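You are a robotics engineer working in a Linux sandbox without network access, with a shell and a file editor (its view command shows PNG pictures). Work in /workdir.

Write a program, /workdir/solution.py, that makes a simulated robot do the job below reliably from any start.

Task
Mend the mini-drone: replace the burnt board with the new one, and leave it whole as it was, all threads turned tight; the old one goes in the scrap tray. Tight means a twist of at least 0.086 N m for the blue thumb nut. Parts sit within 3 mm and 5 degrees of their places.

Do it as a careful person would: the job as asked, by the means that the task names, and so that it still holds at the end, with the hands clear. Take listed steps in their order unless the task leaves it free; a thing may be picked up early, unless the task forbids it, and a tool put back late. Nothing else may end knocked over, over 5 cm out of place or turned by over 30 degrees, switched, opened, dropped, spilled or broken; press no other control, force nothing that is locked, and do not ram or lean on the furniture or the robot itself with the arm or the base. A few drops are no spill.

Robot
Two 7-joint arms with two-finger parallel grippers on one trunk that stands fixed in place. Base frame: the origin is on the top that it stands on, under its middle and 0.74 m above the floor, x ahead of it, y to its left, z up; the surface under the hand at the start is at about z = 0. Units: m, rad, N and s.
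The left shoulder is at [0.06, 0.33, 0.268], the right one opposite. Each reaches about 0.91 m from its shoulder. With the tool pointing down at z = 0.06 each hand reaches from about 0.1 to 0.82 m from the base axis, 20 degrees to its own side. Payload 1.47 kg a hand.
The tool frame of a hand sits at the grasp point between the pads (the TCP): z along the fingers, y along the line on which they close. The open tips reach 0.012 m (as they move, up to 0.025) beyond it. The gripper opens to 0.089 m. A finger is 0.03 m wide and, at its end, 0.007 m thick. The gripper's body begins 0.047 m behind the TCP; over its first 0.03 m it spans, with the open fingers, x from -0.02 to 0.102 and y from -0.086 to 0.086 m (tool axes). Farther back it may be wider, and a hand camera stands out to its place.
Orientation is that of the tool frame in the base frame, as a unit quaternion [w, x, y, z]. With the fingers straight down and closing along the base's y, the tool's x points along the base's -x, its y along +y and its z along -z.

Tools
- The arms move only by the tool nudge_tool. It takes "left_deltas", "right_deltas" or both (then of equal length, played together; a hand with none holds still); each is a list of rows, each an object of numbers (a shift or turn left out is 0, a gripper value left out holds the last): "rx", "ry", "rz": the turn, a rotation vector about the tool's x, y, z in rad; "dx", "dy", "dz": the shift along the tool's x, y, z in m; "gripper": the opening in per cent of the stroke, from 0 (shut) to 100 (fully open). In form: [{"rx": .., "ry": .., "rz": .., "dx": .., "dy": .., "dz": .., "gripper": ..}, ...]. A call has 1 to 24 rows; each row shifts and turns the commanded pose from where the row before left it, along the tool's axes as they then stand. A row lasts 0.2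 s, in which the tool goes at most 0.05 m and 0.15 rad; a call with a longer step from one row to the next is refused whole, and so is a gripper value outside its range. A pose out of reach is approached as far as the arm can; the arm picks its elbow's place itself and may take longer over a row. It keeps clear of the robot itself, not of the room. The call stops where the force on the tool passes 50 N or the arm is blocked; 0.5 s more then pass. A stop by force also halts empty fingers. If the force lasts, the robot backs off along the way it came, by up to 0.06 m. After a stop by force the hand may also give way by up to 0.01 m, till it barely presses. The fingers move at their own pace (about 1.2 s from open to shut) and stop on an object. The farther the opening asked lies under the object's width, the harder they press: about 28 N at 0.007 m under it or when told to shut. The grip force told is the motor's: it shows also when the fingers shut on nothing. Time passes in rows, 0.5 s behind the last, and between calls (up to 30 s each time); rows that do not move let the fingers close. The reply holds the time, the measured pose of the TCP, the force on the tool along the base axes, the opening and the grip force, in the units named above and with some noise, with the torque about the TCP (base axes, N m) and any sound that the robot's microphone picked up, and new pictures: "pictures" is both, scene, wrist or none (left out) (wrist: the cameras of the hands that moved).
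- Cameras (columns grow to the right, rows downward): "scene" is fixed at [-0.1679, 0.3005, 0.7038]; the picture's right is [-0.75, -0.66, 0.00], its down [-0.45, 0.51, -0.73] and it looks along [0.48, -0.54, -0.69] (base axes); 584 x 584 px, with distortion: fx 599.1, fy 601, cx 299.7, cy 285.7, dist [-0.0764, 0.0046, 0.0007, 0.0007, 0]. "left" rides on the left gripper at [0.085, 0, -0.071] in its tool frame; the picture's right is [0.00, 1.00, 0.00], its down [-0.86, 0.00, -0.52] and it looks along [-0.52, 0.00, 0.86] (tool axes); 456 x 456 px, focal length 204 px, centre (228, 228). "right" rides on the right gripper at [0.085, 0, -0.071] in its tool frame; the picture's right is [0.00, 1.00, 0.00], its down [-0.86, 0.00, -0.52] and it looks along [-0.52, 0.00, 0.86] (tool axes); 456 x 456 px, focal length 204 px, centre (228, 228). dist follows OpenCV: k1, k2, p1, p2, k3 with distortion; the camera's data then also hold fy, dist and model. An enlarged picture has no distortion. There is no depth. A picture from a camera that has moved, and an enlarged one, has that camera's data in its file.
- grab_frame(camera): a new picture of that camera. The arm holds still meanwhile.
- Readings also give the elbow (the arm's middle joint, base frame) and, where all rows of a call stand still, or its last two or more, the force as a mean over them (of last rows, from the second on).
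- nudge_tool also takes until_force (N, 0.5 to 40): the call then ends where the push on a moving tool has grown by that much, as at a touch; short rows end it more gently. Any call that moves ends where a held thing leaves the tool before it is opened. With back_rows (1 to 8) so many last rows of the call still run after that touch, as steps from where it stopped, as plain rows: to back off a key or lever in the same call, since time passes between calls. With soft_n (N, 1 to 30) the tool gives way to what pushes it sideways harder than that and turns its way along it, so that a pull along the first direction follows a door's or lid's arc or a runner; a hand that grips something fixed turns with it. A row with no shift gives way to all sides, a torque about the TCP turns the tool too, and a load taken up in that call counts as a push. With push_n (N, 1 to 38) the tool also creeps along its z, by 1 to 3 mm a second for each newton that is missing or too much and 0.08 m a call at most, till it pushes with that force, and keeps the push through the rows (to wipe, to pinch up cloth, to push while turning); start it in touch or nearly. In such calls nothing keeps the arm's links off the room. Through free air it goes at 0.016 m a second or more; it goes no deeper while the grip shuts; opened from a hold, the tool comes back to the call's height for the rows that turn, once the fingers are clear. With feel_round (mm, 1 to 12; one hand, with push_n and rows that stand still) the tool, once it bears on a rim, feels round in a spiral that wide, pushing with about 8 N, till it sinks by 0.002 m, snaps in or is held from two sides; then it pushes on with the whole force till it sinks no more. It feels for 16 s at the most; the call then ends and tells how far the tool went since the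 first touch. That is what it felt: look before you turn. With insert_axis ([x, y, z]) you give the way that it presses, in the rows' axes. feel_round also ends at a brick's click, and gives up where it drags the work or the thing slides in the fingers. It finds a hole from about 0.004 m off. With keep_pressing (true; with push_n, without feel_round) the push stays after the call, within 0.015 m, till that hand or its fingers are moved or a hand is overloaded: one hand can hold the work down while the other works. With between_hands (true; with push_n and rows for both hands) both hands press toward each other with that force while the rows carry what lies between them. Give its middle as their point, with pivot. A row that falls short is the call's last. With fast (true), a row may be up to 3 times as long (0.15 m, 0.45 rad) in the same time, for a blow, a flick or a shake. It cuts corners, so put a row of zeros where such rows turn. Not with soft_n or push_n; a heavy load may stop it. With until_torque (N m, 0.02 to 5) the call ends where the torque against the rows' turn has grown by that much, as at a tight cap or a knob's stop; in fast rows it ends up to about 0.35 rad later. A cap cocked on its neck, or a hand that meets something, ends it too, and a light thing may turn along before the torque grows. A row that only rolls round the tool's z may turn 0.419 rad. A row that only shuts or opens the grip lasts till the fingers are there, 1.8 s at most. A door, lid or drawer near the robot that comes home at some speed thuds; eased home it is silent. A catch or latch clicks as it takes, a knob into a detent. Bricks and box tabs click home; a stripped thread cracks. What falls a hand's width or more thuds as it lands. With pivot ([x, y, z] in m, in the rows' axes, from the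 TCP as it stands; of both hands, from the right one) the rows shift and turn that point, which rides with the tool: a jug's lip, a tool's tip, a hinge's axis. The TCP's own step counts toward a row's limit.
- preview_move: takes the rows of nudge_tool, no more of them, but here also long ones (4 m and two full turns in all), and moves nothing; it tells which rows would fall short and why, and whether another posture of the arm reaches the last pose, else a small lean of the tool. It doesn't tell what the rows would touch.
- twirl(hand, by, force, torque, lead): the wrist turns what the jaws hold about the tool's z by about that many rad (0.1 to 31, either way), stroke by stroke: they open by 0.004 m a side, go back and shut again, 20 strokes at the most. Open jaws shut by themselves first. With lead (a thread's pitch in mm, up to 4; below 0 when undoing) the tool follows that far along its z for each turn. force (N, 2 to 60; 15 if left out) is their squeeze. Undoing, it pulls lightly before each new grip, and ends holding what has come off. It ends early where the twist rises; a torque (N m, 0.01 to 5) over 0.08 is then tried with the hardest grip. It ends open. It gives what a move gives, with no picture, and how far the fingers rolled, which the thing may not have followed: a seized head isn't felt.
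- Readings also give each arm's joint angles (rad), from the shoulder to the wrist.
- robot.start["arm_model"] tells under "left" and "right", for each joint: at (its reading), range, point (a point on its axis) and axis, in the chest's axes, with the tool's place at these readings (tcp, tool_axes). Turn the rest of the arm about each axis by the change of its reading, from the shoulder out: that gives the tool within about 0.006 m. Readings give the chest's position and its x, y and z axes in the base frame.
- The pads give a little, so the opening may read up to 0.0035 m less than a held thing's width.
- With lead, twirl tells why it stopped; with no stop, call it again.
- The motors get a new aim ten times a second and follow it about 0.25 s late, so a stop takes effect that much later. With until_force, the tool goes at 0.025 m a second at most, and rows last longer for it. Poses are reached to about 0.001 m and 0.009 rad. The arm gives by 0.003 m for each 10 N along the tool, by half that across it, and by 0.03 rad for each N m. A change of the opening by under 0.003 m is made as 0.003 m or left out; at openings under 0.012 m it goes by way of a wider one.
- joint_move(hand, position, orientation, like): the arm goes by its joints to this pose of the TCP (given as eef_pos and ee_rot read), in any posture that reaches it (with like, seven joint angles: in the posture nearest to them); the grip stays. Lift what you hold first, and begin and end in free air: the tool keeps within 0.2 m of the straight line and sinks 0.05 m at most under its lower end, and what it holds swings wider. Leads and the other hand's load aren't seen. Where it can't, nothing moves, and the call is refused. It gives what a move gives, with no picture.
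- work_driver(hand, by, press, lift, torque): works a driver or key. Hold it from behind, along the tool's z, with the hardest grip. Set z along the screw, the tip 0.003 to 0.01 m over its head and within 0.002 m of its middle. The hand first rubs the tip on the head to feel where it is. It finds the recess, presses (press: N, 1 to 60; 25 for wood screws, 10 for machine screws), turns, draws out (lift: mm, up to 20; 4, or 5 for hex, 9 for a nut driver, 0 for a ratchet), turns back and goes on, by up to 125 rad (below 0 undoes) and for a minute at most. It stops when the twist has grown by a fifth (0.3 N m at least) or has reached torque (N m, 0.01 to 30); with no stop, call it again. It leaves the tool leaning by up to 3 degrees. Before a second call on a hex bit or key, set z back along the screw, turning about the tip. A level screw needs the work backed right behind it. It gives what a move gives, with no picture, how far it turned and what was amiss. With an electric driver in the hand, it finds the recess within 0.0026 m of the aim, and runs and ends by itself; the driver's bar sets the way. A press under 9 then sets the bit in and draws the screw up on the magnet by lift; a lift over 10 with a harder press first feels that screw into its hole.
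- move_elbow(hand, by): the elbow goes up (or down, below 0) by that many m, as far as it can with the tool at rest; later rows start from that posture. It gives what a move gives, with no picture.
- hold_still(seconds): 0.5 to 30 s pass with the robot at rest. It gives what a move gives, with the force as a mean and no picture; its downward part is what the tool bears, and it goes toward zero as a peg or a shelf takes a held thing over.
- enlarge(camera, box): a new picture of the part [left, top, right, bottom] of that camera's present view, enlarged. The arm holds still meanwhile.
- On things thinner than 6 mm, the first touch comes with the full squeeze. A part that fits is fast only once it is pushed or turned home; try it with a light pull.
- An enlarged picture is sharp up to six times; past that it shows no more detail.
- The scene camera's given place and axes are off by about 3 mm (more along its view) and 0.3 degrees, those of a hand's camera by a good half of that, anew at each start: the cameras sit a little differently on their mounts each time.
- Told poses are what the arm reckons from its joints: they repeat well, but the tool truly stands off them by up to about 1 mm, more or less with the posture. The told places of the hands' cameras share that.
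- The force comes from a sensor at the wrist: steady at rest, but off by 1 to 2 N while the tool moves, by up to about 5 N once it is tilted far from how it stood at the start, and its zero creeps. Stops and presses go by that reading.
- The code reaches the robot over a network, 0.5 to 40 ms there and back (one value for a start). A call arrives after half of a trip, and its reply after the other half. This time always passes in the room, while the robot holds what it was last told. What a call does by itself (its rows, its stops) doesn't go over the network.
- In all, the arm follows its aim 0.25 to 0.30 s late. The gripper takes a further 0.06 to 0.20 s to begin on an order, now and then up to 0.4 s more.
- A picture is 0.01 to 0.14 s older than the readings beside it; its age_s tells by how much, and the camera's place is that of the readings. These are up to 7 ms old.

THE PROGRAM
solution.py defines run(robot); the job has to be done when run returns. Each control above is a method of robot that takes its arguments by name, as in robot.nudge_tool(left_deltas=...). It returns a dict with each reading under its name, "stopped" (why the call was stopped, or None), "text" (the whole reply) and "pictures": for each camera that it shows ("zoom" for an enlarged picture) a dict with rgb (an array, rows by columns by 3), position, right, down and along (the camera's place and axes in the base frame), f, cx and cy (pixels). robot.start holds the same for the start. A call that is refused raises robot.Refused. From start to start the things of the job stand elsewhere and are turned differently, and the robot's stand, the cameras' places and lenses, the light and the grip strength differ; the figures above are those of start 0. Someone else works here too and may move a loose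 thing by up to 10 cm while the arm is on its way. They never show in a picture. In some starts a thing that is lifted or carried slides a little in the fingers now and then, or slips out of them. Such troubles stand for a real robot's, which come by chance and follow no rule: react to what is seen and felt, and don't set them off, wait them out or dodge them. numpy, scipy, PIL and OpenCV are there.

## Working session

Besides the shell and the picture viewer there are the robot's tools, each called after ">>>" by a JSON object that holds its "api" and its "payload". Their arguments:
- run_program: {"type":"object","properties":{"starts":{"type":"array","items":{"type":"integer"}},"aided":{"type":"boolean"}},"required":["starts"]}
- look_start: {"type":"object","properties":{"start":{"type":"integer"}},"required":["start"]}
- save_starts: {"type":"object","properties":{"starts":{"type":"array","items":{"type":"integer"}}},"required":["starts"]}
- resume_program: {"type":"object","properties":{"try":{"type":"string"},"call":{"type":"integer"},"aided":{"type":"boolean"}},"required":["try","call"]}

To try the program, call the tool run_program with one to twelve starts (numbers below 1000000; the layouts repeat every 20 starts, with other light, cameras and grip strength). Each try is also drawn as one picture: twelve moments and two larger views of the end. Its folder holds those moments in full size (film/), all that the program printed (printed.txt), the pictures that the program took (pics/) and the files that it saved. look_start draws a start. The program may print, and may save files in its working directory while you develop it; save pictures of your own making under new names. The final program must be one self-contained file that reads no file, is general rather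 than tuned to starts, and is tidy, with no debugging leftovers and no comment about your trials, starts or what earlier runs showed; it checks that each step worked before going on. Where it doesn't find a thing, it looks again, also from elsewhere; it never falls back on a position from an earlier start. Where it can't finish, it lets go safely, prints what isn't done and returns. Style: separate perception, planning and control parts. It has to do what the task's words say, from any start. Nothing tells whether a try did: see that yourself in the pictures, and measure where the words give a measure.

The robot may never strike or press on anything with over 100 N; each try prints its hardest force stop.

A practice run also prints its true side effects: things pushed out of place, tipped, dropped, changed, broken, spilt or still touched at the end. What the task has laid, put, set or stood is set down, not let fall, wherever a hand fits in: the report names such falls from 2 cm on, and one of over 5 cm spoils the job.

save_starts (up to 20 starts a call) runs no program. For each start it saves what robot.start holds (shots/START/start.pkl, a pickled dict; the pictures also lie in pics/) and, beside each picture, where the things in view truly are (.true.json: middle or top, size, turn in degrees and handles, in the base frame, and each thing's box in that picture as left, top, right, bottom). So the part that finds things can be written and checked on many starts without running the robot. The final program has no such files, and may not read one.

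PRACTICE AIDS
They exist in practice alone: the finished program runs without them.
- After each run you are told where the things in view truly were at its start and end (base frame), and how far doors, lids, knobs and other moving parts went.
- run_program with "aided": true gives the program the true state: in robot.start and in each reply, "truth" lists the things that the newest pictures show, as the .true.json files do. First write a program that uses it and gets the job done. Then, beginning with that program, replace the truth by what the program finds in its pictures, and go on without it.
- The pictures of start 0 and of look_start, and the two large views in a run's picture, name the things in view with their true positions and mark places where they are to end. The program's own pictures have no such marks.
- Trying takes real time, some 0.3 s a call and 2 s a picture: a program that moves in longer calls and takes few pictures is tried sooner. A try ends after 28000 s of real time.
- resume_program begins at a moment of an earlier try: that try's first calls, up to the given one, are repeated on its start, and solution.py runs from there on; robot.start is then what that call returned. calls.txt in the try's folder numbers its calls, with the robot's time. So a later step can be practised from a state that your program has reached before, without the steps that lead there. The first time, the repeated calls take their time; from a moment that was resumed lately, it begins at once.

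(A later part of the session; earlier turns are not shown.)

>>> {"api": "run_program", "payload": {"starts": [250,251,252,253,254,255,256,257,266,267,269,270]}}

```text
start 250: the program ran to its end; ended at 882 s after 549 calls; force stops 0; side effects: none; picture: runs/063_start250/film.png
truly, at the start (base frame, m): ducted frame middle [0.244, -0.125, 0.03], turned -84.0 degrees; new board middle [0.104, 0.06, 0.005], turned 97.0 degrees; drone canopy middle [0.245, -0.125, 0.043], turned -84.0 degrees; blue thumb nut middle [0.214, -0.128, 0.059], turned -84.0 degrees; blue thumb nut middle [0.276, -0.121, 0.059], turned -84.0 degrees; burnt board middle [0.245, -0.125, 0.038], turned -84.0 degrees; scrap tray top [0.23, -0.3, 0.004], turned -93.0 degrees; scrap tray middle [0.23, -0.3, 0.011], turned -93.0 degrees; mini-drone leaflet middle [0.541, -0.186, 0.133], turned -87.0 degrees; lithium cell middle [0.381, 0.193, 0.041], turned -90.0 degrees; lithium cell middle [0.329, 0.193, 0.041], turned -90.0 degrees; lithium cell middle [0.381, 0.245, 0.041], turned -90.0 degrees; spares pad middle [0.23, 0.06, 0.004], turned -86.0 degrees; lithium cell middle [0.329, 0.245, 0.041], turned -90.0 degrees; cell stand middle [0.355, 0.245, 0.009], turned -90.0 degrees; lithium cell middle [0.381, 0.297, 0.041], turned -90.0 degrees
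truly, at the end (base frame, m): ducted frame middle [0.243, -0.128, 0.03], turned -79.0 degrees; new board middle [0.245, -0.128, 0.038], turned -79.0 degrees; drone canopy middle [0.245, -0.128, 0.043], turned -80.0 degrees; blue thumb nut middle [0.214, -0.134, 0.059], turned -21.0 degrees; blue thumb nut middle [0.275, -0.123, 0.059], turned -56.0 degrees; burnt board middle [0.229, -0.3, 0.009], turned -93.0 degrees; scrap tray top [0.23, -0.3, 0.004], turned -93.0 degrees; scrap tray middle [0.23, -0.3, 0.011], turned -93.0 degrees; spares pad middle [0.23, 0.06, 0.004], turned -86.0 degrees; mini-drone leaflet middle [0.541, -0.186, 0.133], turned -87.0 degrees; lithium cell middle [0.329, 0.193, 0.041], turned -90.0 degrees; lithium cell middle [0.381, 0.193, 0.041], turned -90.0 degrees; red socket cap middle [0.243, 0.21, 0.014], turned -90.0 degrees; brass thumb nut middle [0.187, 0.21, 0.012], turned 90.0 degrees; lithium cell middle [0.329, 0.245, 0.041], turned -90.0 degrees; lithium cell middle [0.381, 0.245, 0.041], turned -90.0 degrees
done: look over the table
done: take off the first nut
done: take off the second nut
done: take off the canopy
done: scrap the burnt board
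done: put on the new board
put on the canopy: the fingers missed the canopy
done: put on the canopy
done: put on the first nut
done: put on the second nut
done: tighten the first nut
done: tighten the second nut
done: inspect the drone

start 251: the program ran to its end; ended at 841 s after 519 calls; force stops 0; side effects: none; picture: runs/063_start251/film.png
truly, at the start (base frame, m): ducted frame middle [0.267, -0.115, 0.03], turned -98.0 degrees; new board middle [0.139, 0.111, 0.011], turned 121.0 degrees; drone canopy middle [0.268, -0.115, 0.043], turned -98.0 degrees; blue thumb nut middle [0.237, -0.111, 0.059], turned -98.0 degrees; blue thumb nut middle [0.299, -0.12, 0.059], turned -98.0 degrees; burnt board middle [0.268, -0.115, 0.038], turned -98.0 degrees; scrap tray top [0.23, -0.3, 0.004], turned -93.0 degrees; mini-drone leaflet middle [0.55, -0.087, 0.133], turned -93.0 degrees; lithium cell middle [0.381, 0.193, 0.041], turned -90.0 degrees; lithium cell middle [0.329, 0.193, 0.041], turned -90.0 degrees; lithium cell middle [0.381, 0.245, 0.041], turned -90.0 degrees; scrap tray middle [0.23, -0.3, 0.011], turned -93.0 degrees; lithium cell middle [0.329, 0.245, 0.041], turned -90.0 degrees; cell stand middle [0.355, 0.245, 0.009], turned -90.0 degrees; lithium cell middle [0.381, 0.297, 0.041], turned -90.0 degrees; spares pad middle [0.192, 0.098, 0.004], turned -72.0 degrees
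truly, at the end (base frame, m): ducted frame middle [0.271, -0.116, 0.03], turned -94.0 degrees; new board middle [0.272, -0.116, 0.038], turned -94.0 degrees; drone canopy middle [0.272, -0.115, 0.043], turned -95.0 degrees; blue thumb nut middle [0.241, -0.114, 0.059], turned -54.0 degrees; blue thumb nut middle [0.303, -0.118, 0.059], turned -64.0 degrees; burnt board middle [0.23, -0.3, 0.009], turned -93.0 degrees; scrap tray top [0.23, -0.3, 0.004], turned -93.0 degrees; mini-drone leaflet middle [0.55, -0.087, 0.133], turned -93.0 degrees; scrap tray middle [0.23, -0.3, 0.011], turned -93.0 degrees; spares pad middle [0.192, 0.098, 0.004], turned -72.0 degrees; lithium cell middle [0.329, 0.193, 0.041], turned -90.0 degrees; lithium cell middle [0.381, 0.193, 0.041], turned -90.0 degrees; red socket cap middle [0.243, 0.21, 0.014], turned -90.0 degrees; brass thumb nut middle [0.187, 0.21, 0.012], turned 90.0 degrees; lithium cell middle [0.329, 0.245, 0.041], turned -90.0 degrees; lithium cell middle [0.381, 0.245, 0.041], turned -90.0 degrees
done: look over the table
done: take off the first nut
done: take off the second nut
done: take off the canopy
done: scrap the burnt board
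done: put on the new board
done: put on the canopy
done: put on the first nut
done: put on the second nut
done: tighten the first nut
done: tighten the second nut
done: inspect the drone

start 252: the program ran to its end; ended at 941 s after 595 calls; force stops 0; side effects: none; picture: runs/063_start252/film.png
truly, at the start (base frame, m): ducted frame middle [0.229, -0.12, 0.03], turned -98.0 degrees; new board middle [0.223, 0.056, 0.013], turned -39.0 degrees; drone canopy middle [0.23, -0.12, 0.043], turned -98.0 degrees; blue thumb nut middle [0.199, -0.116, 0.059], turned -98.0 degrees; blue thumb nut middle [0.261, -0.125, 0.059], turned -98.0 degrees; burnt board middle [0.23, -0.12, 0.038], turned -98.0 degrees; scrap tray top [0.23, -0.3, 0.004], turned -93.0 degrees; mini-drone leaflet middle [0.501, -0.173, 0.133], turned -104.0 degrees; lithium cell middle [0.381, 0.193, 0.041], turned -90.0 degrees; scrap tray middle [0.23, -0.3, 0.011], turned -93.0 degrees; lithium cell middle [0.329, 0.193, 0.041], turned -90.0 degrees; lithium cell middle [0.381, 0.245, 0.041], turned -90.0 degrees; lithium cell middle [0.329, 0.245, 0.041], turned -90.0 degrees; cell stand middle [0.355, 0.245, 0.009], turned -90.0 degrees; lithium cell middle [0.381, 0.297, 0.041], turned -90.0 degrees; spares pad middle [0.185, 0.088, 0.004], turned -93.0 degrees
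truly, at the end (base frame, m): ducted frame middle [0.23, -0.119, 0.03], turned -96.0 degrees; new board middle [0.231, -0.119, 0.038], turned -96.0 degrees; drone canopy middle [0.231, -0.119, 0.043], turned -96.0 degrees; blue thumb nut middle [0.2, -0.116, 0.059], turned -73.0 degrees; blue thumb nut middle [0.262, -0.122, 0.059], turned -148.0 degrees; burnt board middle [0.229, -0.299, 0.009], turned -93.0 degrees; scrap tray top [0.23, -0.3, 0.004], turned -93.0 degrees; mini-drone leaflet middle [0.501, -0.173, 0.133], turned -104.0 degrees; scrap tray middle [0.23, -0.3, 0.011], turned -93.0 degrees; spares pad middle [0.185, 0.088, 0.004], turned -93.0 degrees; lithium cell middle [0.329, 0.193, 0.041], turned -90.0 degrees; lithium cell middle [0.381, 0.193, 0.041], turned -90.0 degrees; red socket cap middle [0.243, 0.21, 0.014], turned -90.0 degrees; brass thumb nut middle [0.187, 0.21, 0.012], turned 90.0 degrees; lithium cell middle [0.329, 0.245, 0.041], turned -90.0 degrees; lithium cell middle [0.381, 0.245, 0.041], turned -90.0 degrees
done: look over the table
done: take off the first nut
done: take off the second nut
done: take off the canopy
done: scrap the burnt board
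done: put on the new board
done: put on the canopy
done: put on the first nut
put on the second nut: the second nut slipped out of the fingers
done: put on the second nut
done: tighten the first nut
done: tighten the second nut
done: inspect the drone

start 253: the program ran to its end; ended at 821 s after 513 calls; force stops 0; side effects: none; picture: runs/063_start253/film.png
truly, at the start (base frame, m): ducted frame middle [0.19, -0.119, 0.03], turned -78.0 degrees; new board middle [0.272, 0.136, 0.013], turned 5.0 degrees; drone canopy middle [0.191, -0.119, 0.043], turned -78.0 degrees; blue thumb nut middle [0.16, -0.126, 0.059], turned -78.0 degrees; blue thumb nut middle [0.221, -0.113, 0.059], turned -78.0 degrees; burnt board middle [0.191, -0.119, 0.038], turned -78.0 degrees; scrap tray top [0.23, -0.3, 0.004], turned -93.0 degrees; mini-drone leaflet middle [0.459, -0.155, 0.133], turned -88.0 degrees; scrap tray middle [0.23, -0.3, 0.011], turned -93.0 degrees; lithium cell middle [0.381, 0.193, 0.041], turned -90.0 degrees; lithium cell middle [0.329, 0.193, 0.041], turned -90.0 degrees; lithium cell middle [0.381, 0.245, 0.041], turned -90.0 degrees; spares pad middle [0.264, 0.091, 0.004], turned -71.0 degrees; lithium cell middle [0.329, 0.245, 0.041], turned -90.0 degrees; cell stand middle [0.355, 0.245, 0.009], turned -90.0 degrees; lithium cell middle [0.381, 0.297, 0.041], turned -90.0 degrees
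truly, at the end (base frame, m): ducted frame middle [0.191, -0.119, 0.03], turned -75.0 degrees; new board middle [0.192, -0.119, 0.038], turned -75.0 degrees; drone canopy middle [0.192, -0.119, 0.043], turned -75.0 degrees; blue thumb nut middle [0.162, -0.126, 0.059], turned -61.0 degrees; blue thumb nut middle [0.222, -0.11, 0.059], turned -10.0 degrees; burnt board middle [0.23, -0.3, 0.009], turned -93.0 degrees; scrap tray top [0.23, -0.3, 0.004], turned -93.0 degrees; mini-drone leaflet middle [0.459, -0.155, 0.133], turned -88.0 degrees; scrap tray middle [0.23, -0.3, 0.011], turned -93.0 degrees; spares pad middle [0.264, 0.091, 0.004], turned -71.0 degrees; lithium cell middle [0.329, 0.193, 0.041], turned -90.0 degrees; red socket cap middle [0.243, 0.21, 0.014], turned -90.0 degrees; brass thumb nut middle [0.187, 0.21, 0.012], turned 90.0 degrees; lithium cell middle [0.381, 0.193, 0.041], turned -90.0 degrees; lithium cell middle [0.329, 0.245, 0.041], turned -90.0 degrees; small parts board middle [0.215, 0.245, 0.01], turned -90.0 degrees
done: look over the table
done: take off the first nut
done: take off the second nut
done: take off the canopy
done: scrap the burnt board
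done: put on the new board
done: put on the canopy
done: put on the first nut
done: put on the second nut
done: tighten the first nut
done: tighten the second nut
done: inspect the drone

start 254: the program ran to its end; ended at 811 s after 511 calls; force stops 0; side effects: none; picture: runs/063_start254/film.png
truly, at the start (base frame, m): ducted frame middle [0.29, -0.127, 0.03], turned -90.0 degrees; new board middle [0.352, 0.073, 0.005], turned -121.0 degrees; drone canopy middle [0.291, -0.127, 0.043], turned -90.0 degrees; blue thumb nut middle [0.26, -0.127, 0.059], turned -90.0 degrees; blue thumb nut middle [0.322, -0.127, 0.059], turned -90.0 degrees; burnt board middle [0.291, -0.127, 0.038], turned -90.0 degrees; scrap tray top [0.23, -0.3, 0.004], turned -93.0 degrees; mini-drone leaflet middle [0.538, -0.121, 0.133], turned -82.0 degrees; lithium cell middle [0.381, 0.193, 0.041], turned -90.0 degrees; lithium cell middle [0.329, 0.193, 0.041], turned -90.0 degrees; lithium cell middle [0.381, 0.245, 0.041], turned -90.0 degrees; lithium cell middle [0.329, 0.245, 0.041], turned -90.0 degrees; scrap tray middle [0.23, -0.3, 0.011], turned -93.0 degrees; spares pad middle [0.23, 0.06, 0.004], turned -86.0 degrees; cell stand middle [0.355, 0.245, 0.009], turned -90.0 degrees; lithium cell middle [0.381, 0.297, 0.041], turned -90.0 degrees
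truly, at the end (base frame, m): ducted frame middle [0.291, -0.127, 0.03], turned -85.0 degrees; new board middle [0.292, -0.127, 0.038], turned -85.0 degrees; drone canopy middle [0.292, -0.127, 0.043], turned -85.0 degrees; blue thumb nut middle [0.261, -0.129, 0.059], turned -26.0 degrees; blue thumb nut middle [0.323, -0.124, 0.059], turned -55.0 degrees; burnt board middle [0.227, -0.3, 0.009], turned -93.0 degrees; scrap tray top [0.23, -0.3, 0.004], turned -93.0 degrees; mini-drone leaflet middle [0.538, -0.121, 0.133], turned -82.0 degrees; scrap tray middle [0.23, -0.3, 0.011], turned -93.0 degrees; spares pad middle [0.23, 0.06, 0.004], turned -86.0 degrees; lithium cell middle [0.329, 0.193, 0.041], turned -90.0 degrees; lithium cell middle [0.381, 0.193, 0.041], turned -90.0 degrees; red socket cap middle [0.243, 0.21, 0.014], turned -90.0 degrees; lithium cell middle [0.329, 0.245, 0.041], turned -90.0 degrees; lithium cell middle [0.381, 0.245, 0.041], turned -90.0 degrees; brass thumb nut middle [0.187, 0.21, 0.012], turned 90.0 degrees
done: look over the table
done: take off the first nut
done: take off the second nut
done: take off the canopy
done: scrap the burnt board
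done: put on the new board
done: put on the canopy
done: put on the first nut
done: put on the second nut
done: tighten the first nut
done: tighten the second nut
done: inspect the drone

start 255: the program ran to its end; ended at 840 s after 538 calls; force stops 0; side effects: none; picture: runs/063_start255/film.png
truly, at the start (base frame, m): ducted frame middle [0.211, -0.156, 0.03], turned -88.0 degrees; new board middle [0.398, -0.119, 0.005], turned 22.0 degrees; drone canopy middle [0.212, -0.156, 0.043], turned -88.0 degrees; blue thumb nut middle [0.181, -0.158, 0.059], turned -88.0 degrees; blue thumb nut middle [0.243, -0.155, 0.059], turned -88.0 degrees; burnt board middle [0.212, -0.156, 0.038], turned -88.0 degrees; scrap tray top [0.28, -0.35, 0.004], turned -93.0 degrees; scrap tray middle [0.28, -0.35, 0.011], turned -93.0 degrees; lithium cell middle [0.379, 0.143, 0.041], turned -90.0 degrees; mini-drone leaflet middle [0.611, -0.158, 0.133], turned -90.0 degrees; lithium cell middle [0.431, 0.143, 0.041], turned -90.0 degrees; spares pad middle [0.28, 0.01, 0.004], turned -86.0 degrees; lithium cell middle [0.379, 0.195, 0.041], turned -90.0 degrees; lithium cell middle [0.431, 0.195, 0.041], turned -90.0 degrees; red socket cap middle [0.293, 0.16, 0.014], turned -90.0 degrees; cell stand middle [0.405, 0.195, 0.009], turned -90.0 degrees
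truly, at the end (base frame, m): ducted frame middle [0.214, -0.156, 0.03], turned -82.0 degrees; new board middle [0.215, -0.156, 0.038], turned -82.0 degrees; drone canopy middle [0.215, -0.155, 0.043], turned -82.0 degrees; blue thumb nut middle [0.184, -0.16, 0.059], turned 7.0 degrees; blue thumb nut middle [0.246, -0.152, 0.059], turned -50.0 degrees; burnt board middle [0.281, -0.33, 0.009], turned 177.0 degrees; scrap tray top [0.28, -0.35, 0.004], turned -93.0 degrees; spares pad middle [0.28, 0.01, 0.004], turned -86.0 degrees; scrap tray middle [0.28, -0.35, 0.011], turned -93.0 degrees; lithium cell middle [0.379, 0.143, 0.041], turned -90.0 degrees; brass thumb nut middle [0.237, 0.16, 0.012], turned 90.0 degrees; red socket cap middle [0.293, 0.16, 0.014], turned -90.0 degrees; mini-drone leaflet middle [0.611, -0.158, 0.133], turned -90.0 degrees; lithium cell middle [0.431, 0.143, 0.041], turned -90.0 degrees; small parts board middle [0.265, 0.195, 0.01], turned -90.0 degrees; lithium cell middle [0.379, 0.195, 0.041], turned -90.0 degrees
done: look over the table
done: take off the first nut
done: take off the second nut
done: take off the canopy
done: scrap the burnt board
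put on the new board: the new board slipped out of the fingers
done: put on the new board
done: put on the canopy
done: put on the first nut
done: put on the second nut
done: tighten the first nut
done: tighten the second nut
done: inspect the drone

start 256: the program ran to its end; ended at 852 s after 518 calls; force stops 0; side effects: none; picture: runs/063_start256/film.png
truly, at the start (base frame, m): ducted frame middle [0.241, -0.118, 0.03], turned -86.0 degrees; new board middle [0.378, -0.039, 0.005], turned -99.0 degrees; drone canopy middle [0.242, -0.118, 0.043], turned -86.0 degrees; blue thumb nut middle [0.211, -0.12, 0.059], turned -86.0 degrees; blue thumb nut middle [0.273, -0.116, 0.059], turned -86.0 degrees; burnt board middle [0.242, -0.118, 0.038], turned -86.0 degrees; scrap tray top [0.23, -0.3, 0.004], turned -93.0 degrees; mini-drone leaflet middle [0.527, -0.13, 0.133], turned -89.0 degrees; scrap tray middle [0.23, -0.3, 0.011], turned -93.0 degrees; lithium cell middle [0.381, 0.193, 0.041], turned -90.0 degrees; spares pad middle [0.23, 0.06, 0.004], turned -86.0 degrees; lithium cell middle [0.329, 0.193, 0.041], turned -90.0 degrees; lithium cell middle [0.381, 0.245, 0.041], turned -90.0 degrees; lithium cell middle [0.329, 0.245, 0.041], turned -90.0 degrees; red socket cap middle [0.243, 0.21, 0.014], turned -90.0 degrees; cell stand middle [0.355, 0.245, 0.009], turned -90.0 degrees
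truly, at the end (base frame, m): ducted frame middle [0.237, -0.115, 0.03], turned -84.0 degrees; new board middle [0.239, -0.115, 0.038], turned -84.0 degrees; drone canopy middle [0.238, -0.115, 0.043], turned -84.0 degrees; blue thumb nut middle [0.207, -0.118, 0.059], turned -29.0 degrees; blue thumb nut middle [0.269, -0.112, 0.059], turned -54.0 degrees; burnt board middle [0.23, -0.3, 0.009], turned -93.0 degrees; scrap tray top [0.23, -0.3, 0.004], turned -93.0 degrees; spares pad middle [0.23, 0.06, 0.004], turned -86.0 degrees; scrap tray middle [0.23, -0.3, 0.011], turned -93.0 degrees; mini-drone leaflet middle [0.527, -0.13, 0.133], turned -89.0 degrees; lithium cell middle [0.329, 0.193, 0.041], turned -90.0 degrees; lithium cell middle [0.381, 0.193, 0.041], turned -90.0 degrees; red socket cap middle [0.243, 0.21, 0.014], turned -90.0 degrees; brass thumb nut middle [0.187, 0.21, 0.012], turned 90.0 degrees; lithium cell middle [0.329, 0.245, 0.041], turned -90.0 degrees; lithium cell middle [0.381, 0.245, 0.041], turned -90.0 degrees
done: look over the table
done: take off the first nut
done: take off the second nut
done: take off the canopy
done: scrap the burnt board
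done: put on the new board
done: put on the canopy
done: put on the first nut
done: put on the second nut
done: tighten the first nut
done: tighten the second nut
done: inspect the drone

start 257: the program ran to its end; ended at 812 s after 519 calls; force stops 0; side effects: none; picture: runs/063_start257/film.png
truly, at the start (base frame, m): ducted frame middle [0.189, -0.127, 0.03], turned -86.0 degrees; new board middle [0.161, 0.077, 0.005], turned -124.0 degrees; drone canopy middle [0.19, -0.127, 0.043], turned -86.0 degrees; blue thumb nut middle [0.159, -0.129, 0.059], turned -86.0 degrees; blue thumb nut middle [0.221, -0.125, 0.059], turned -86.0 degrees; burnt board middle [0.19, -0.127, 0.038], turned -86.0 degrees; scrap tray top [0.28, -0.3, 0.004], turned -93.0 degrees; scrap tray middle [0.28, -0.3, 0.011], turned -93.0 degrees; mini-drone leaflet middle [0.582, -0.128, 0.133], turned -93.0 degrees; spares pad middle [0.28, 0.06, 0.004], turned -86.0 degrees; lithium cell middle [0.379, 0.193, 0.041], turned -90.0 degrees; lithium cell middle [0.431, 0.193, 0.041], turned -90.0 degrees; lithium cell middle [0.379, 0.245, 0.041], turned -90.0 degrees; lithium cell middle [0.431, 0.245, 0.041], turned -90.0 degrees; red socket cap middle [0.293, 0.21, 0.014], turned -90.0 degrees; brass thumb nut middle [0.237, 0.21, 0.012], turned 90.0 degrees
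truly, at the end (base frame, m): ducted frame middle [0.189, -0.126, 0.03], turned -78.0 degrees; new board middle [0.19, -0.125, 0.038], turned -78.0 degrees; drone canopy middle [0.19, -0.125, 0.043], turned -78.0 degrees; blue thumb nut middle [0.16, -0.132, 0.059], turned -26.0 degrees; blue thumb nut middle [0.22, -0.119, 0.059], turned 32.0 degrees; burnt board middle [0.28, -0.301, 0.009], turned 177.0 degrees; scrap tray top [0.28, -0.3, 0.004], turned -93.0 degrees; spares pad middle [0.28, 0.06, 0.004], turned -86.0 degrees; scrap tray middle [0.28, -0.3, 0.011], turned -93.0 degrees; mini-drone leaflet middle [0.582, -0.128, 0.133], turned -93.0 degrees; brass thumb nut middle [0.237, 0.21, 0.012], turned 90.0 degrees; red socket cap middle [0.293, 0.21, 0.014], turned -90.0 degrees; lithium cell middle [0.379, 0.193, 0.041], turned -90.0 degrees; lithium cell middle [0.431, 0.193, 0.041], turned -90.0 degrees; small parts board middle [0.265, 0.245, 0.01], turned -90.0 degrees; lithium cell middle [0.379, 0.245, 0.041], turned -90.0 degrees
done: look over the table
done: take off the first nut
done: take off the second nut
done: take off the canopy
done: scrap the burnt board
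done: put on the new board
put on the canopy: the canopy isn't where it was
done: put on the canopy
done: put on the first nut
done: put on the second nut
done: tighten the first nut
done: tighten the second nut
done: inspect the drone

start 266: the program ran to its end; ended at 819 s after 527 calls; force stops 0; side effects: none; picture: runs/063_start266/film.png
truly, at the start (base frame, m): ducted frame middle [0.236, -0.102, 0.03], turned -89.0 degrees; new board middle [0.374, -0.105, 0.005], turned 124.0 degrees; drone canopy middle [0.237, -0.102, 0.043], turned -89.0 degrees; blue thumb nut middle [0.206, -0.103, 0.059], turned -89.0 degrees; blue thumb nut middle [0.268, -0.102, 0.059], turned -89.0 degrees; burnt board middle [0.237, -0.102, 0.038], turned -89.0 degrees; scrap tray top [0.23, -0.3, 0.004], turned -93.0 degrees; scrap tray middle [0.23, -0.3, 0.011], turned -93.0 degrees; mini-drone leaflet middle [0.548, -0.091, 0.133], turned -86.0 degrees; spares pad middle [0.23, 0.06, 0.004], turned -86.0 degrees; lithium cell middle [0.381, 0.193, 0.041], turned -90.0 degrees; lithium cell middle [0.329, 0.193, 0.041], turned -90.0 degrees; lithium cell middle [0.381, 0.245, 0.041], turned -90.0 degrees; lithium cell middle [0.329, 0.245, 0.041], turned -90.0 degrees; red socket cap middle [0.243, 0.21, 0.014], turned -90.0 degrees; cell stand middle [0.355, 0.245, 0.009], turned -90.0 degrees
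truly, at the end (base frame, m): ducted frame middle [0.231, -0.105, 0.03], turned -87.0 degrees; new board middle [0.232, -0.105, 0.038], turned -87.0 degrees; drone canopy middle [0.231, -0.105, 0.043], turned -87.0 degrees; blue thumb nut middle [0.201, -0.106, 0.059], turned -58.0 degrees; blue thumb nut middle [0.263, -0.103, 0.059], turned -69.0 degrees; burnt board middle [0.229, -0.3, 0.009], turned -93.0 degrees; scrap tray top [0.23, -0.3, 0.004], turned -93.0 degrees; spares pad middle [0.23, 0.06, 0.004], turned -86.0 degrees; scrap tray middle [0.23, -0.3, 0.011], turned -93.0 degrees; mini-drone leaflet middle [0.548, -0.091, 0.133], turned -86.0 degrees; lithium cell middle [0.329, 0.193, 0.041], turned -90.0 degrees; lithium cell middle [0.381, 0.193, 0.041], turned -90.0 degrees; red socket cap middle [0.243, 0.21, 0.014], turned -90.0 degrees; brass thumb nut middle [0.187, 0.21, 0.012], turned 90.0 degrees; lithium cell middle [0.329, 0.245, 0.041], turned -90.0 degrees; lithium cell middle [0.381, 0.245, 0.041], turned -90.0 degrees
done: look over the table
done: take off the first nut
done: take off the second nut
done: take off the canopy
done: scrap the burnt board
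done: put on the new board
done: put on the canopy
done: put on the first nut
done: put on the second nut
done: tighten the first nut
done: tighten the second nut
done: inspect the drone

start 267: the program ran to its end; ended at 831 s after 515 calls; force stops 0; side effects: none; picture: runs/063_start267/film.png
truly, at the start (base frame, m): ducted frame middle [0.267, -0.113, 0.03], turned -101.0 degrees; new board middle [0.399, 0.062, 0.005], turned 116.0 degrees; drone canopy middle [0.268, -0.113, 0.043], turned -101.0 degrees; blue thumb nut middle [0.237, -0.107, 0.059], turned -101.0 degrees; blue thumb nut middle [0.298, -0.119, 0.059], turned -101.0 degrees; burnt board middle [0.268, -0.113, 0.038], turned -101.0 degrees; scrap tray top [0.28, -0.3, 0.004], turned -93.0 degrees; lithium cell middle [0.379, 0.193, 0.041], turned -90.0 degrees; lithium cell middle [0.431, 0.193, 0.041], turned -90.0 degrees; spares pad middle [0.28, 0.06, 0.004], turned -86.0 degrees; lithium cell middle [0.379, 0.245, 0.041], turned -90.0 degrees; lithium cell middle [0.431, 0.245, 0.041], turned -90.0 degrees; mini-drone leaflet middle [0.568, -0.152, 0.133], turned -82.0 degrees; scrap tray middle [0.28, -0.3, 0.011], turned -93.0 degrees; red socket cap middle [0.293, 0.21, 0.014], turned -90.0 degrees; cell stand middle [0.405, 0.245, 0.009], turned -90.0 degrees
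truly, at the end (base frame, m): ducted frame middle [0.267, -0.114, 0.03], turned -98.0 degrees; new board middle [0.268, -0.115, 0.038], turned -99.0 degrees; drone canopy middle [0.268, -0.114, 0.043], turned -99.0 degrees; blue thumb nut middle [0.237, -0.11, 0.059], turned 44.0 degrees; blue thumb nut middle [0.298, -0.119, 0.059], turned -101.0 degrees; burnt board middle [0.28, -0.302, 0.009], turned 177.0 degrees; scrap tray top [0.28, -0.3, 0.004], turned -93.0 degrees; scrap tray middle [0.28, -0.3, 0.011], turned -93.0 degrees; spares pad middle [0.28, 0.06, 0.004], turned -86.0 degrees; mini-drone leaflet middle [0.568, -0.152, 0.133], turned -82.0 degrees; lithium cell middle [0.379, 0.193, 0.041], turned -90.0 degrees; lithium cell middle [0.431, 0.193, 0.041], turned -90.0 degrees; red socket cap middle [0.293, 0.21, 0.014], turned -90.0 degrees; brass thumb nut middle [0.237, 0.21, 0.012], turned 90.0 degrees; lithium cell middle [0.379, 0.245, 0.041], turned -90.0 degrees; small parts board middle [0.265, 0.245, 0.01], turned -90.0 degrees
done: look over the table
done: take off the first nut
done: take off the second nut
done: take off the canopy
done: scrap the burnt board
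done: put on the new board
done: put on the canopy
done: put on the first nut
done: put on the second nut
done: tighten the first nut
done: tighten the second nut
done: inspect the drone

start 269: the program ran to its end; ended at 902 s after 554 calls; force stops 0; side effects: none; picture: runs/063_start269/film.png
truly, at the start (base frame, m): ducted frame middle [0.207, -0.162, 0.03], turned -80.0 degrees; new board middle [0.249, -0.001, 0.011], turned -155.0 degrees; drone canopy middle [0.208, -0.162, 0.043], turned -80.0 degrees; blue thumb nut middle [0.177, -0.167, 0.059], turned -80.0 degrees; blue thumb nut middle [0.238, -0.157, 0.059], turned -80.0 degrees; burnt board middle [0.208, -0.162, 0.038], turned -80.0 degrees; scrap tray top [0.28, -0.35, 0.004], turned -93.0 degrees; mini-drone leaflet middle [0.531, -0.173, 0.133], turned -99.0 degrees; lithium cell middle [0.431, 0.143, 0.041], turned -90.0 degrees; lithium cell middle [0.379, 0.143, 0.041], turned -90.0 degrees; spares pad middle [0.29, 0.023, 0.004], turned -68.0 degrees; lithium cell middle [0.431, 0.195, 0.041], turned -90.0 degrees; lithium cell middle [0.379, 0.195, 0.041], turned -90.0 degrees; cell stand middle [0.405, 0.195, 0.009], turned -90.0 degrees; red socket cap middle [0.293, 0.16, 0.014], turned -90.0 degrees; lithium cell middle [0.431, 0.247, 0.041], turned -90.0 degrees
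truly, at the end (base frame, m): ducted frame middle [0.21, -0.16, 0.03], turned -75.0 degrees; new board middle [0.212, -0.16, 0.038], turned -75.0 degrees; drone canopy middle [0.212, -0.16, 0.043], turned -75.0 degrees; blue thumb nut middle [0.182, -0.168, 0.059], turned 66.0 degrees; blue thumb nut middle [0.241, -0.152, 0.059], turned -46.0 degrees; burnt board middle [0.282, -0.329, 0.009], turned 177.0 degrees; scrap tray top [0.28, -0.35, 0.004], turned -93.0 degrees; spares pad middle [0.29, 0.023, 0.004], turned -68.0 degrees; scrap tray middle [0.28, -0.35, 0.011], turned -93.0 degrees; mini-drone leaflet middle [0.531, -0.173, 0.133], turned -99.0 degrees; lithium cell middle [0.379, 0.143, 0.041], turned -90.0 degrees; brass thumb nut middle [0.237, 0.16, 0.012], turned 90.0 degrees; red socket cap middle [0.293, 0.16, 0.014], turned -90.0 degrees; lithium cell middle [0.431, 0.143, 0.041], turned -90.0 degrees; small parts board middle [0.265, 0.195, 0.01], turned -90.0 degrees; lithium cell middle [0.379, 0.195, 0.041], turned -90.0 degrees
done: look over the table
done: take off the first nut
done: take off the second nut
done: take off the canopy
done: scrap the burnt board
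put on the new board: the fingers missed the new board
done: put on the new board
done: put on the canopy
done: put on the first nut
done: put on the second nut
done: tighten the first nut
done: tighten the second nut
done: inspect the drone

start 270: the program ran to its end; ended at 859 s after 543 calls; force stops 0; side effects: none; picture: runs/063_start270/film.png
truly, at the start (base frame, m): ducted frame middle [0.244, -0.125, 0.03], turned -84.0 degrees; new board middle [0.104, 0.06, 0.005], turned 97.0 degrees; drone canopy middle [0.245, -0.125, 0.043], turned -84.0 degrees; blue thumb nut middle [0.214, -0.128, 0.059], turned -84.0 degrees; blue thumb nut middle [0.276, -0.121, 0.059], turned -84.0 degrees; burnt board middle [0.245, -0.125, 0.038], turned -84.0 degrees; scrap tray top [0.23, -0.3, 0.004], turned -93.0 degrees; mini-drone leaflet middle [0.541, -0.186, 0.133], turned -87.0 degrees; scrap tray middle [0.23, -0.3, 0.011], turned -93.0 degrees; spares pad middle [0.23, 0.06, 0.004], turned -86.0 degrees; lithium cell middle [0.381, 0.193, 0.041], turned -90.0 degrees; lithium cell middle [0.329, 0.193, 0.041], turned -90.0 degrees; lithium cell middle [0.381, 0.245, 0.041], turned -90.0 degrees; lithium cell middle [0.329, 0.245, 0.041], turned -90.0 degrees; red socket cap middle [0.243, 0.21, 0.014], turned -90.0 degrees; cell stand middle [0.355, 0.245, 0.009], turned -90.0 degrees
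truly, at the end (base frame, m): ducted frame middle [0.243, -0.125, 0.03], turned -82.0 degrees; new board middle [0.245, -0.125, 0.038], turned -82.0 degrees; drone canopy middle [0.245, -0.125, 0.043], turned -82.0 degrees; blue thumb nut middle [0.214, -0.129, 0.059], turned -103.0 degrees; blue thumb nut middle [0.275, -0.121, 0.059], turned -58.0 degrees; burnt board middle [0.228, -0.3, 0.009], turned -93.0 degrees; scrap tray top [0.23, -0.3, 0.004], turned -93.0 degrees; scrap tray middle [0.23, -0.3, 0.011], turned -93.0 degrees; spares pad middle [0.23, 0.06, 0.004], turned -86.0 degrees; mini-drone leaflet middle [0.541, -0.186, 0.133], turned -87.0 degrees; lithium cell middle [0.329, 0.193, 0.041], turned -90.0 degrees; lithium cell middle [0.381, 0.193, 0.041], turned -90.0 degrees; red socket cap middle [0.243, 0.21, 0.014], turned -90.0 degrees; brass thumb nut middle [0.187, 0.21, 0.012], turned 90.0 degrees; lithium cell middle [0.329, 0.245, 0.041], turned -90.0 degrees; lithium cell middle [0.381, 0.245, 0.041], turned -90.0 degrees
done: look over the table
done: take off the first nut
done: take off the second nut
done: take off the canopy
done: scrap the burnt board
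done: put on the new board
done: put on the canopy
put on the first nut: the fingers missed the first nut
done: put on the first nut
done: put on the second nut
done: tighten the first nut
done: tighten the second nut
done: inspect the drone
```

View /workdir/runs/063_start252/film.png

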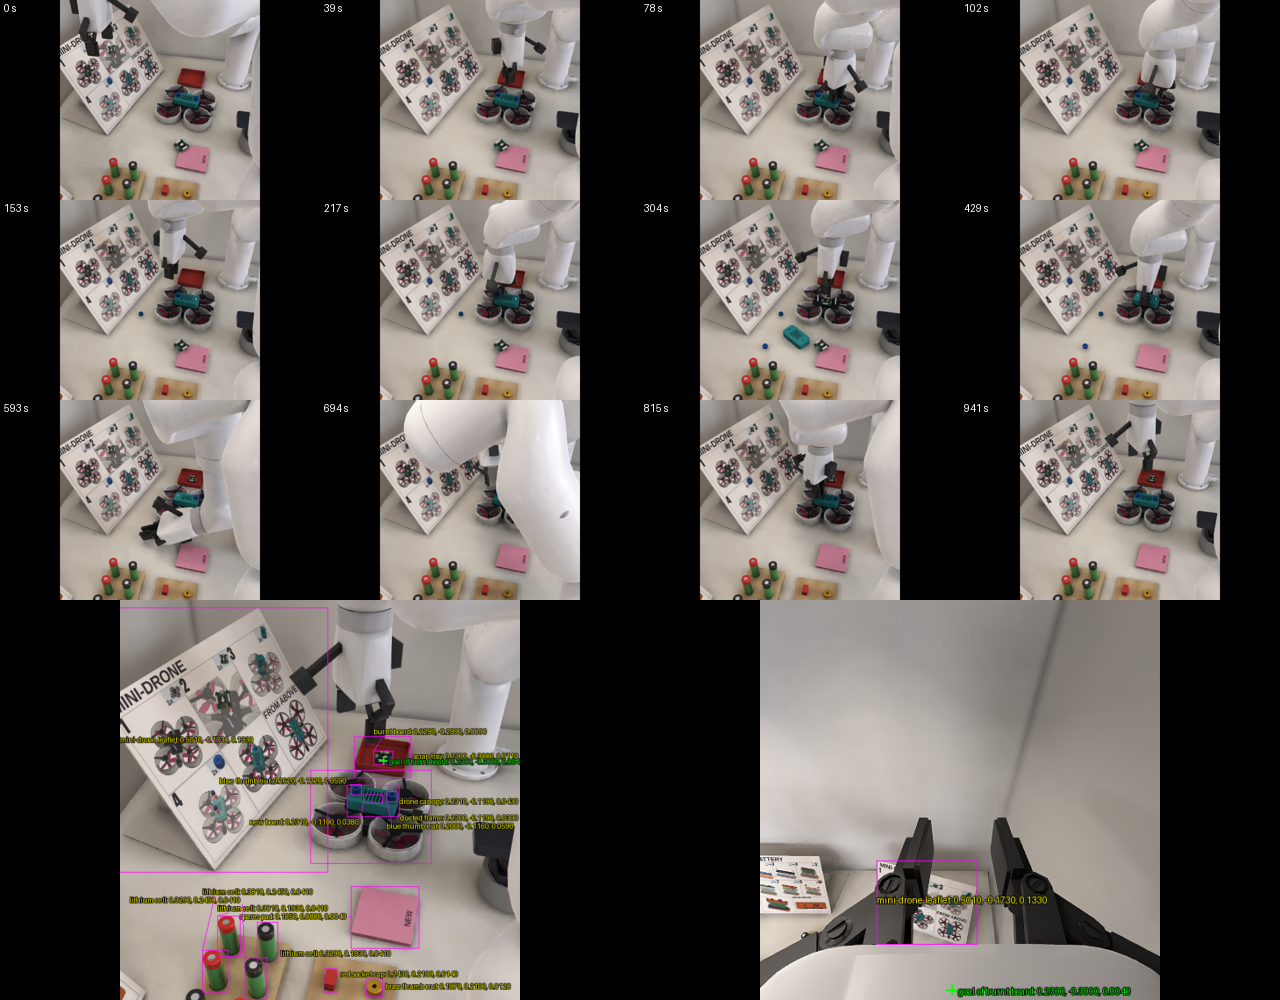

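View /workdir/runs/063_start255/film.png

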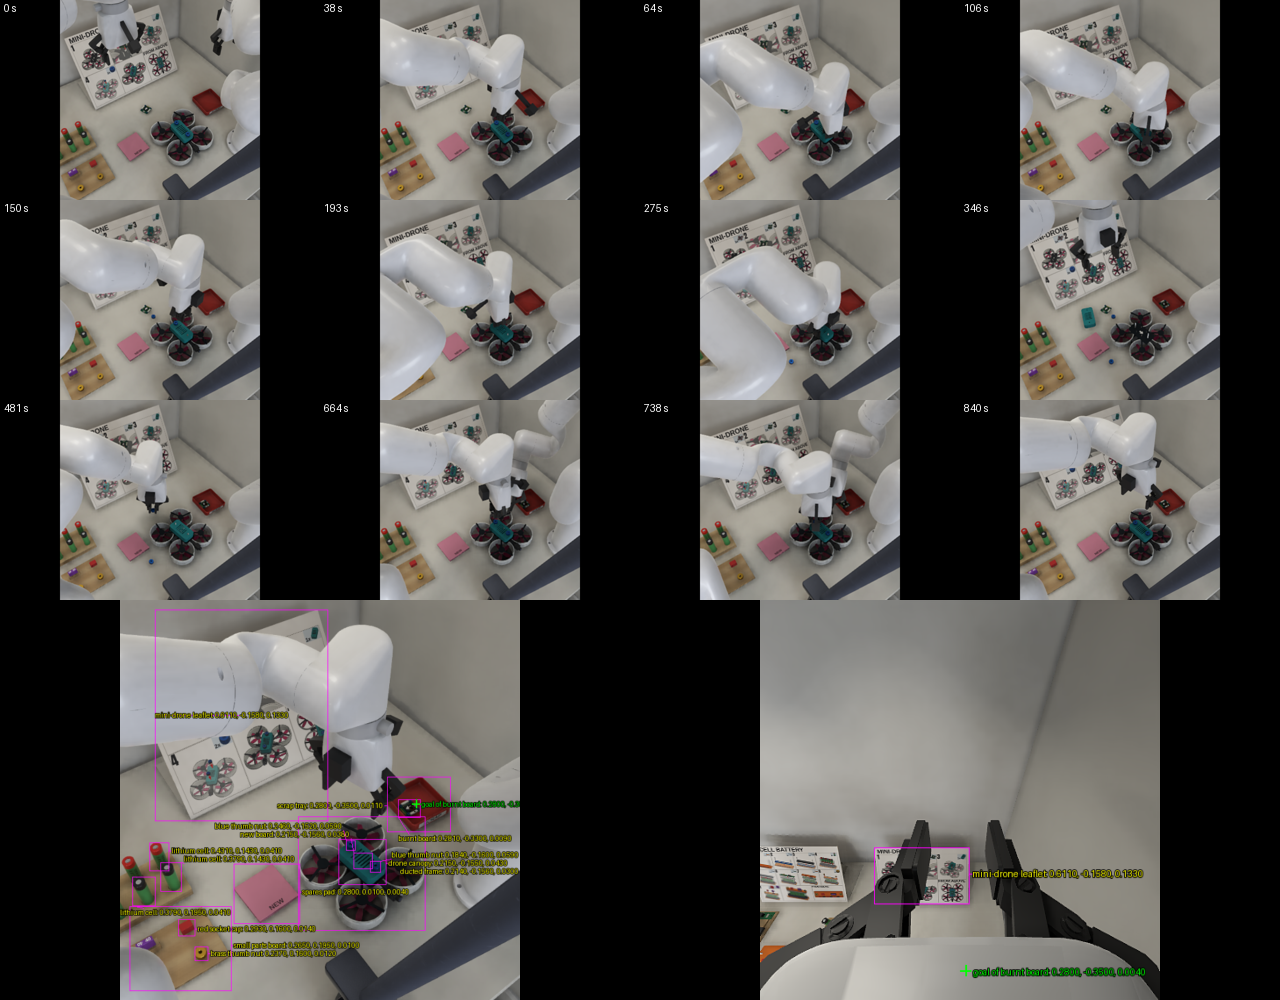

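```bash
cd /workdir && ls runs/063_start252 && ls runs/063_start252/film && for d in runs/063_start*; do echo "== $d"; grep -i "twirl" $d/calls.txt | tail -3 | cut -c1-260; done
```

```text
calls.txt
film
film.png
pics
printed.txt
solution.py
00_0s.png
01_39s.png
02_78s.png
03_102s.png
04_153s.png
05_217s.png
06_304s.png
07_429s.png
08_593s.png
09_694s.png
10_815s.png
11_941s.png
== runs/063_start250
420 688.3 s twirl
521 850.9 s twirl
== runs/063_start251
399 655.9 s twirl
491 807.2 s twirl
== runs/063_start252
475 761.6 s twirl
567 909.3 s twirl
== runs/063_start253
392 633.8 s twirl
485 789.4 s twirl
== runs/063_start254
391 630.3 s twirl
483 778.8 s twirl
== runs/063_start255
413 650.8 s twirl
509 805.5 s twirl
== runs/063_start256
393 656.7 s twirl
490 818.7 s twirl
== runs/063_start257
403 628.0 s twirl
491 779.9 s twirl
== runs/063_start266
402 630.7 s twirl
499 787.6 s twirl
== runs/063_start267
395 644.0 s twirl
487 797.6 s twirl
== runs/063_start269
434 707.5 s twirl
526 868.0 s twirl
== runs/063_start270
418 673.1 s twirl
515 828.1 s twirl
```

```bash
cd /workdir && grep -n -i -E "TIGHT|twist" solution.py | head -40; sed -n 1880,2033p solution.py; cmp solution.py runs/063_start270/solution.py && echo "identical to the file that ran"
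```

```text
358:        self.tight = False
1408:        """Turn forward with the hardest grip; tells whether the twist rose to that torque."""
1414:        """Roll forward slowly; tells whether what is gripped resists with that twist."""
1702:TIGHT = 0.11              # N m; the twist that a nut has to bear, with a margin over what is asked
1727:        steps += [(f"tighten the {nut.name}", self.tighten, (nut,)) for nut in bench.nuts if not nut.tight]
1819:                if hand.pose[2, 2] > -0.75:         # tipping the tool far over leaves the arm twisted
1929:        """Run the nut down its thread till it meets the canopy, and turn it tight there."""
1939:                if hand.twirl(TIGHT + 0.04):
1941:                    nut.tight = hand.shut_on(nut) and hand.meets(TIGHT)
1942:            if nut.tight:
1945:        raise Setback(f"the {nut.name} doesn't get tight")
1947:    def tighten(self, nut):
1978:                nut.tight = False
            tool = raised(seat() @ pose(across), part.rise)
            height = self.lower(tool, part.entry - part.rise + 0.003)
            if height > part.leeway:
                hand.feel([0, 0, -height - 0.004], force=6)
                height = hand.pose[2, 3] - tool[2, 3]
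            if -0.003 < height < part.leeway:
                self.let_go(MOUNTED)
                return self.check_seat(part)
            if height < 0:
                break
        hand.shift([0, 0, part.entry + 0.012], stride=0.008)
        raise Setback(f"the {part.name} doesn't go onto its seat")

    def check_seat(self, part):
        aside, above, askew = self.bench.seat_error(part)
        play = 1 if part.model is NUT else 2.5          # the others hide the plate, which may have moved under them
        if aside > 0.002 * play or above > part.rise + 0.0025 or askew > np.radians(4) * play:
            part.state = ASTRAY
            raise Setback(f"the {part.name} doesn't sit in its place")

    # ---- threads

    def stroke(self, nut, angle, bearing, pace=ROLL_ROW, **options):
        """Grip the nut, bear on it and turn it, following its thread; tells whether the turn was stopped."""
        hand = self.hand
        if not hand.shut_on(nut):
            raise Setback(f"the fingers missed the {nut.name}")
        wrist = wrist_angle(hand.aim)
        stopped = hand.play([{"dz": bearing * GIVE}] + rolls(angle, pace), **options)
        nut.rise = float(np.clip(nut.rise + (wrist_angle(hand.aim) - wrist) * THREAD_LEAD, 0, THREAD_LENGTH))
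        nut.pose = level([*hand.pose[:2, 3], (self.bench.drone @ nut.seat)[2, 3] + nut.rise], 0)
        hand.play([{"dz": float(hand.aim[2, 3] - plain_grasp(nut, nut.pose)[2, 3])}])
        return stopped is not None

    def unscrew(self, nut):
        """Turn the nut off its thread, till it can be lifted without the drone. Bearing on it keeps the drone still."""
        hand = self.hand
        low, high = hand.roll_room(-WRIST_SWEEP, WRIST_SWEEP)
        for _ in range(int(80 / max(high - low, 1.0))):
            hand.roll_to(low, nut.opening)
            may_be_off = nut.rise == THREAD_LENGTH
            if may_be_off:
                hand.tare()
            self.stroke(nut, low - high, bearing=10)
            if may_be_off and hand.pull() < 1.0:
                return
        raise Setback(f"the {nut.name} doesn't come off")

    def screw_down(self, nut, low, high):
        """Run the nut down its thread till it meets the canopy, and turn it tight there."""
        hand, stops = self.hand, 0
        low, high = hand.roll_room(low, high)
        for _ in range(int(70 / max(high - low, 1.0))):
            hand.roll_to(high, nut.opening)
            near = nut.rise < 0.0012
            stopped = self.stroke(nut, high - low, bearing=5, pace=0.22 if near else ROLL_ROW, until_torque=0.09)
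            stops = (stops + 1) * stopped
            if stops > (0 if near else 1):
                hand.roll_to(high - 0.2, nut.opening)
                if hand.twirl(TIGHT + 0.04):
                    hand.roll_to(high - 0.2, nut.opening)
                    nut.tight = hand.shut_on(nut) and hand.meets(TIGHT)
            if nut.tight:
                nut.rise = 0.0
                return hand.open(nut.opening)
        raise Setback(f"the {nut.name} doesn't get tight")

    def tighten(self, nut):
        bench = self.bench
        if self.helper.tool is None:
            views = bench.find_drone()
            if nut.rise == THREAD_LENGTH and recognise(views, nut, nut.pose, LYING) is None:
                nut.state = ASTRAY
                raise Setback(f"the {nut.name} isn't on its stud")
            self.stand_aside()
            self.helper.hold_down(steadying_poses(bench.drone, bench.around(), self.helper.used)[:12])
        low, high = free_sweep(nut, self.helper.tool)
        self.close_in(nut, [screwing_grasp(nut, wrist) for wrist in np.linspace(high, low, 6)])
        self.screw_down(nut, low, high)
        self.hand.shift([0, 0, 0.055])

    def stand_aside(self):
        """Make room for the right hand."""
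        place = self.bench.drone[:3, 3] + [0, 0.17, 0.15]
        self.hand.go(tool_pose(place, easy_yaw(place) + wrist_angle(self.hand.pose)))

    def release_drone(self):
        if self.helper.tool is not None:
            self.stand_aside()
            self.helper.stow()

    def inspect(self):
        """See that canopy and nuts sit in their places."""
        self.release_drone()
        self.bench.find_drone()
        for nut in self.bench.nuts:
            aside, above, _ = self.bench.seat_error(nut)
            if aside > 0.002 or above > 0.0025:
                nut.tight = False
                raise Setback(f"the {nut.name} doesn't sit on the canopy")
        self.inspected = True

    # ---- after a setback, and at the end

    def back_off(self):
        hand = self.hand
        if not hand.load:
            hand.open(hand.width + 0.008)
        hand.rise(CRUISE)
        self.release_drone()
        if not hand.load:
            hand.open(STROKE)

    def start_afresh(self):
        """Free the hand and look over the table again."""
        self.hand.unwind()
        if self.hand.load:
            self.lay_aside(self.hand.load)
        self.bench.survey()

    def finish(self):
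        """Set down what is still held, and leave the work."""
        hand = self.hand
        try:
            self.back_off()
            if hand.load:
                self.lay_aside(hand.load)
        except (Trouble, hand.robot.Refused):
            if hand.load:
                hand.feel([0, 0, -hand.pose[2, 3]], stride=0.004)
                self.let_go(ASTRAY)
        hand.rise(0.2)


def run(robot):
    repair = Repair(robot)
    setbacks = collections.Counter()
    while repair.steps_left():
        name, action, parts = repair.steps_left()[0]
        try:
            if setbacks[name]:
                repair.back_off()
            repair.hand.raise_elbow()
            if setbacks[name] and setbacks[name] % 2 == 0:
                repair.start_afresh()
            action(*parts)
            print("done:", name)
        except (Trouble, robot.Refused) as trouble:
            print(f"{name}: {trouble}")
            setbacks[name] += 1
            if setbacks[name] >= ATTEMPTS:
                print("not done:", ", ".join(step[0] for step in repair.steps_left()))
                break
    repair.finish()
identical to the file that ran
```

```bash
cd /workdir && for d in runs/062_start* runs/063_start*; do n=$(grep -c "^done:" $d/printed.txt); echo "$d done=$n $(grep -v '^done:' $d/printed.txt | tr '\n' ';')"; done
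```

```text
runs/062_start238 done=12 
runs/062_start239 done=12 take off the canopy: the canopy slipped out of the fingers;
runs/062_start240 done=12 
runs/062_start241 done=12 put on the canopy: the fingers missed the canopy;put on the canopy: the arm didn't get through: out of reach;
runs/062_start242 done=12 
runs/062_start243 done=12 put on the canopy: the canopy isn't where it was;
runs/062_start244 done=12 
runs/062_start245 done=12 
runs/062_start246 done=12 
runs/062_start247 done=12 put on the canopy: the canopy isn't where it was;
runs/062_start248 done=12 
runs/062_start249 done=12 put on the second nut: the fingers missed the second nut;
runs/063_start250 done=12 put on the canopy: the fingers missed the canopy;
runs/063_start251 done=12 
runs/063_start252 done=12 put on the second nut: the second nut slipped out of the fingers;
runs/063_start253 done=12 
runs/063_start254 done=12 
runs/063_start255 done=12 put on the new board: the new board slipped out of the fingers;
runs/063_start256 done=12 
runs/063_start257 done=12 put on the canopy: the canopy isn't where it was;
runs/063_start266 done=12 
runs/063_start267 done=12 
runs/063_start269 done=12 put on the new board: the fingers missed the new board;
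runs/063_start270 done=12 put on the first nut: the fingers missed the first nut;
```

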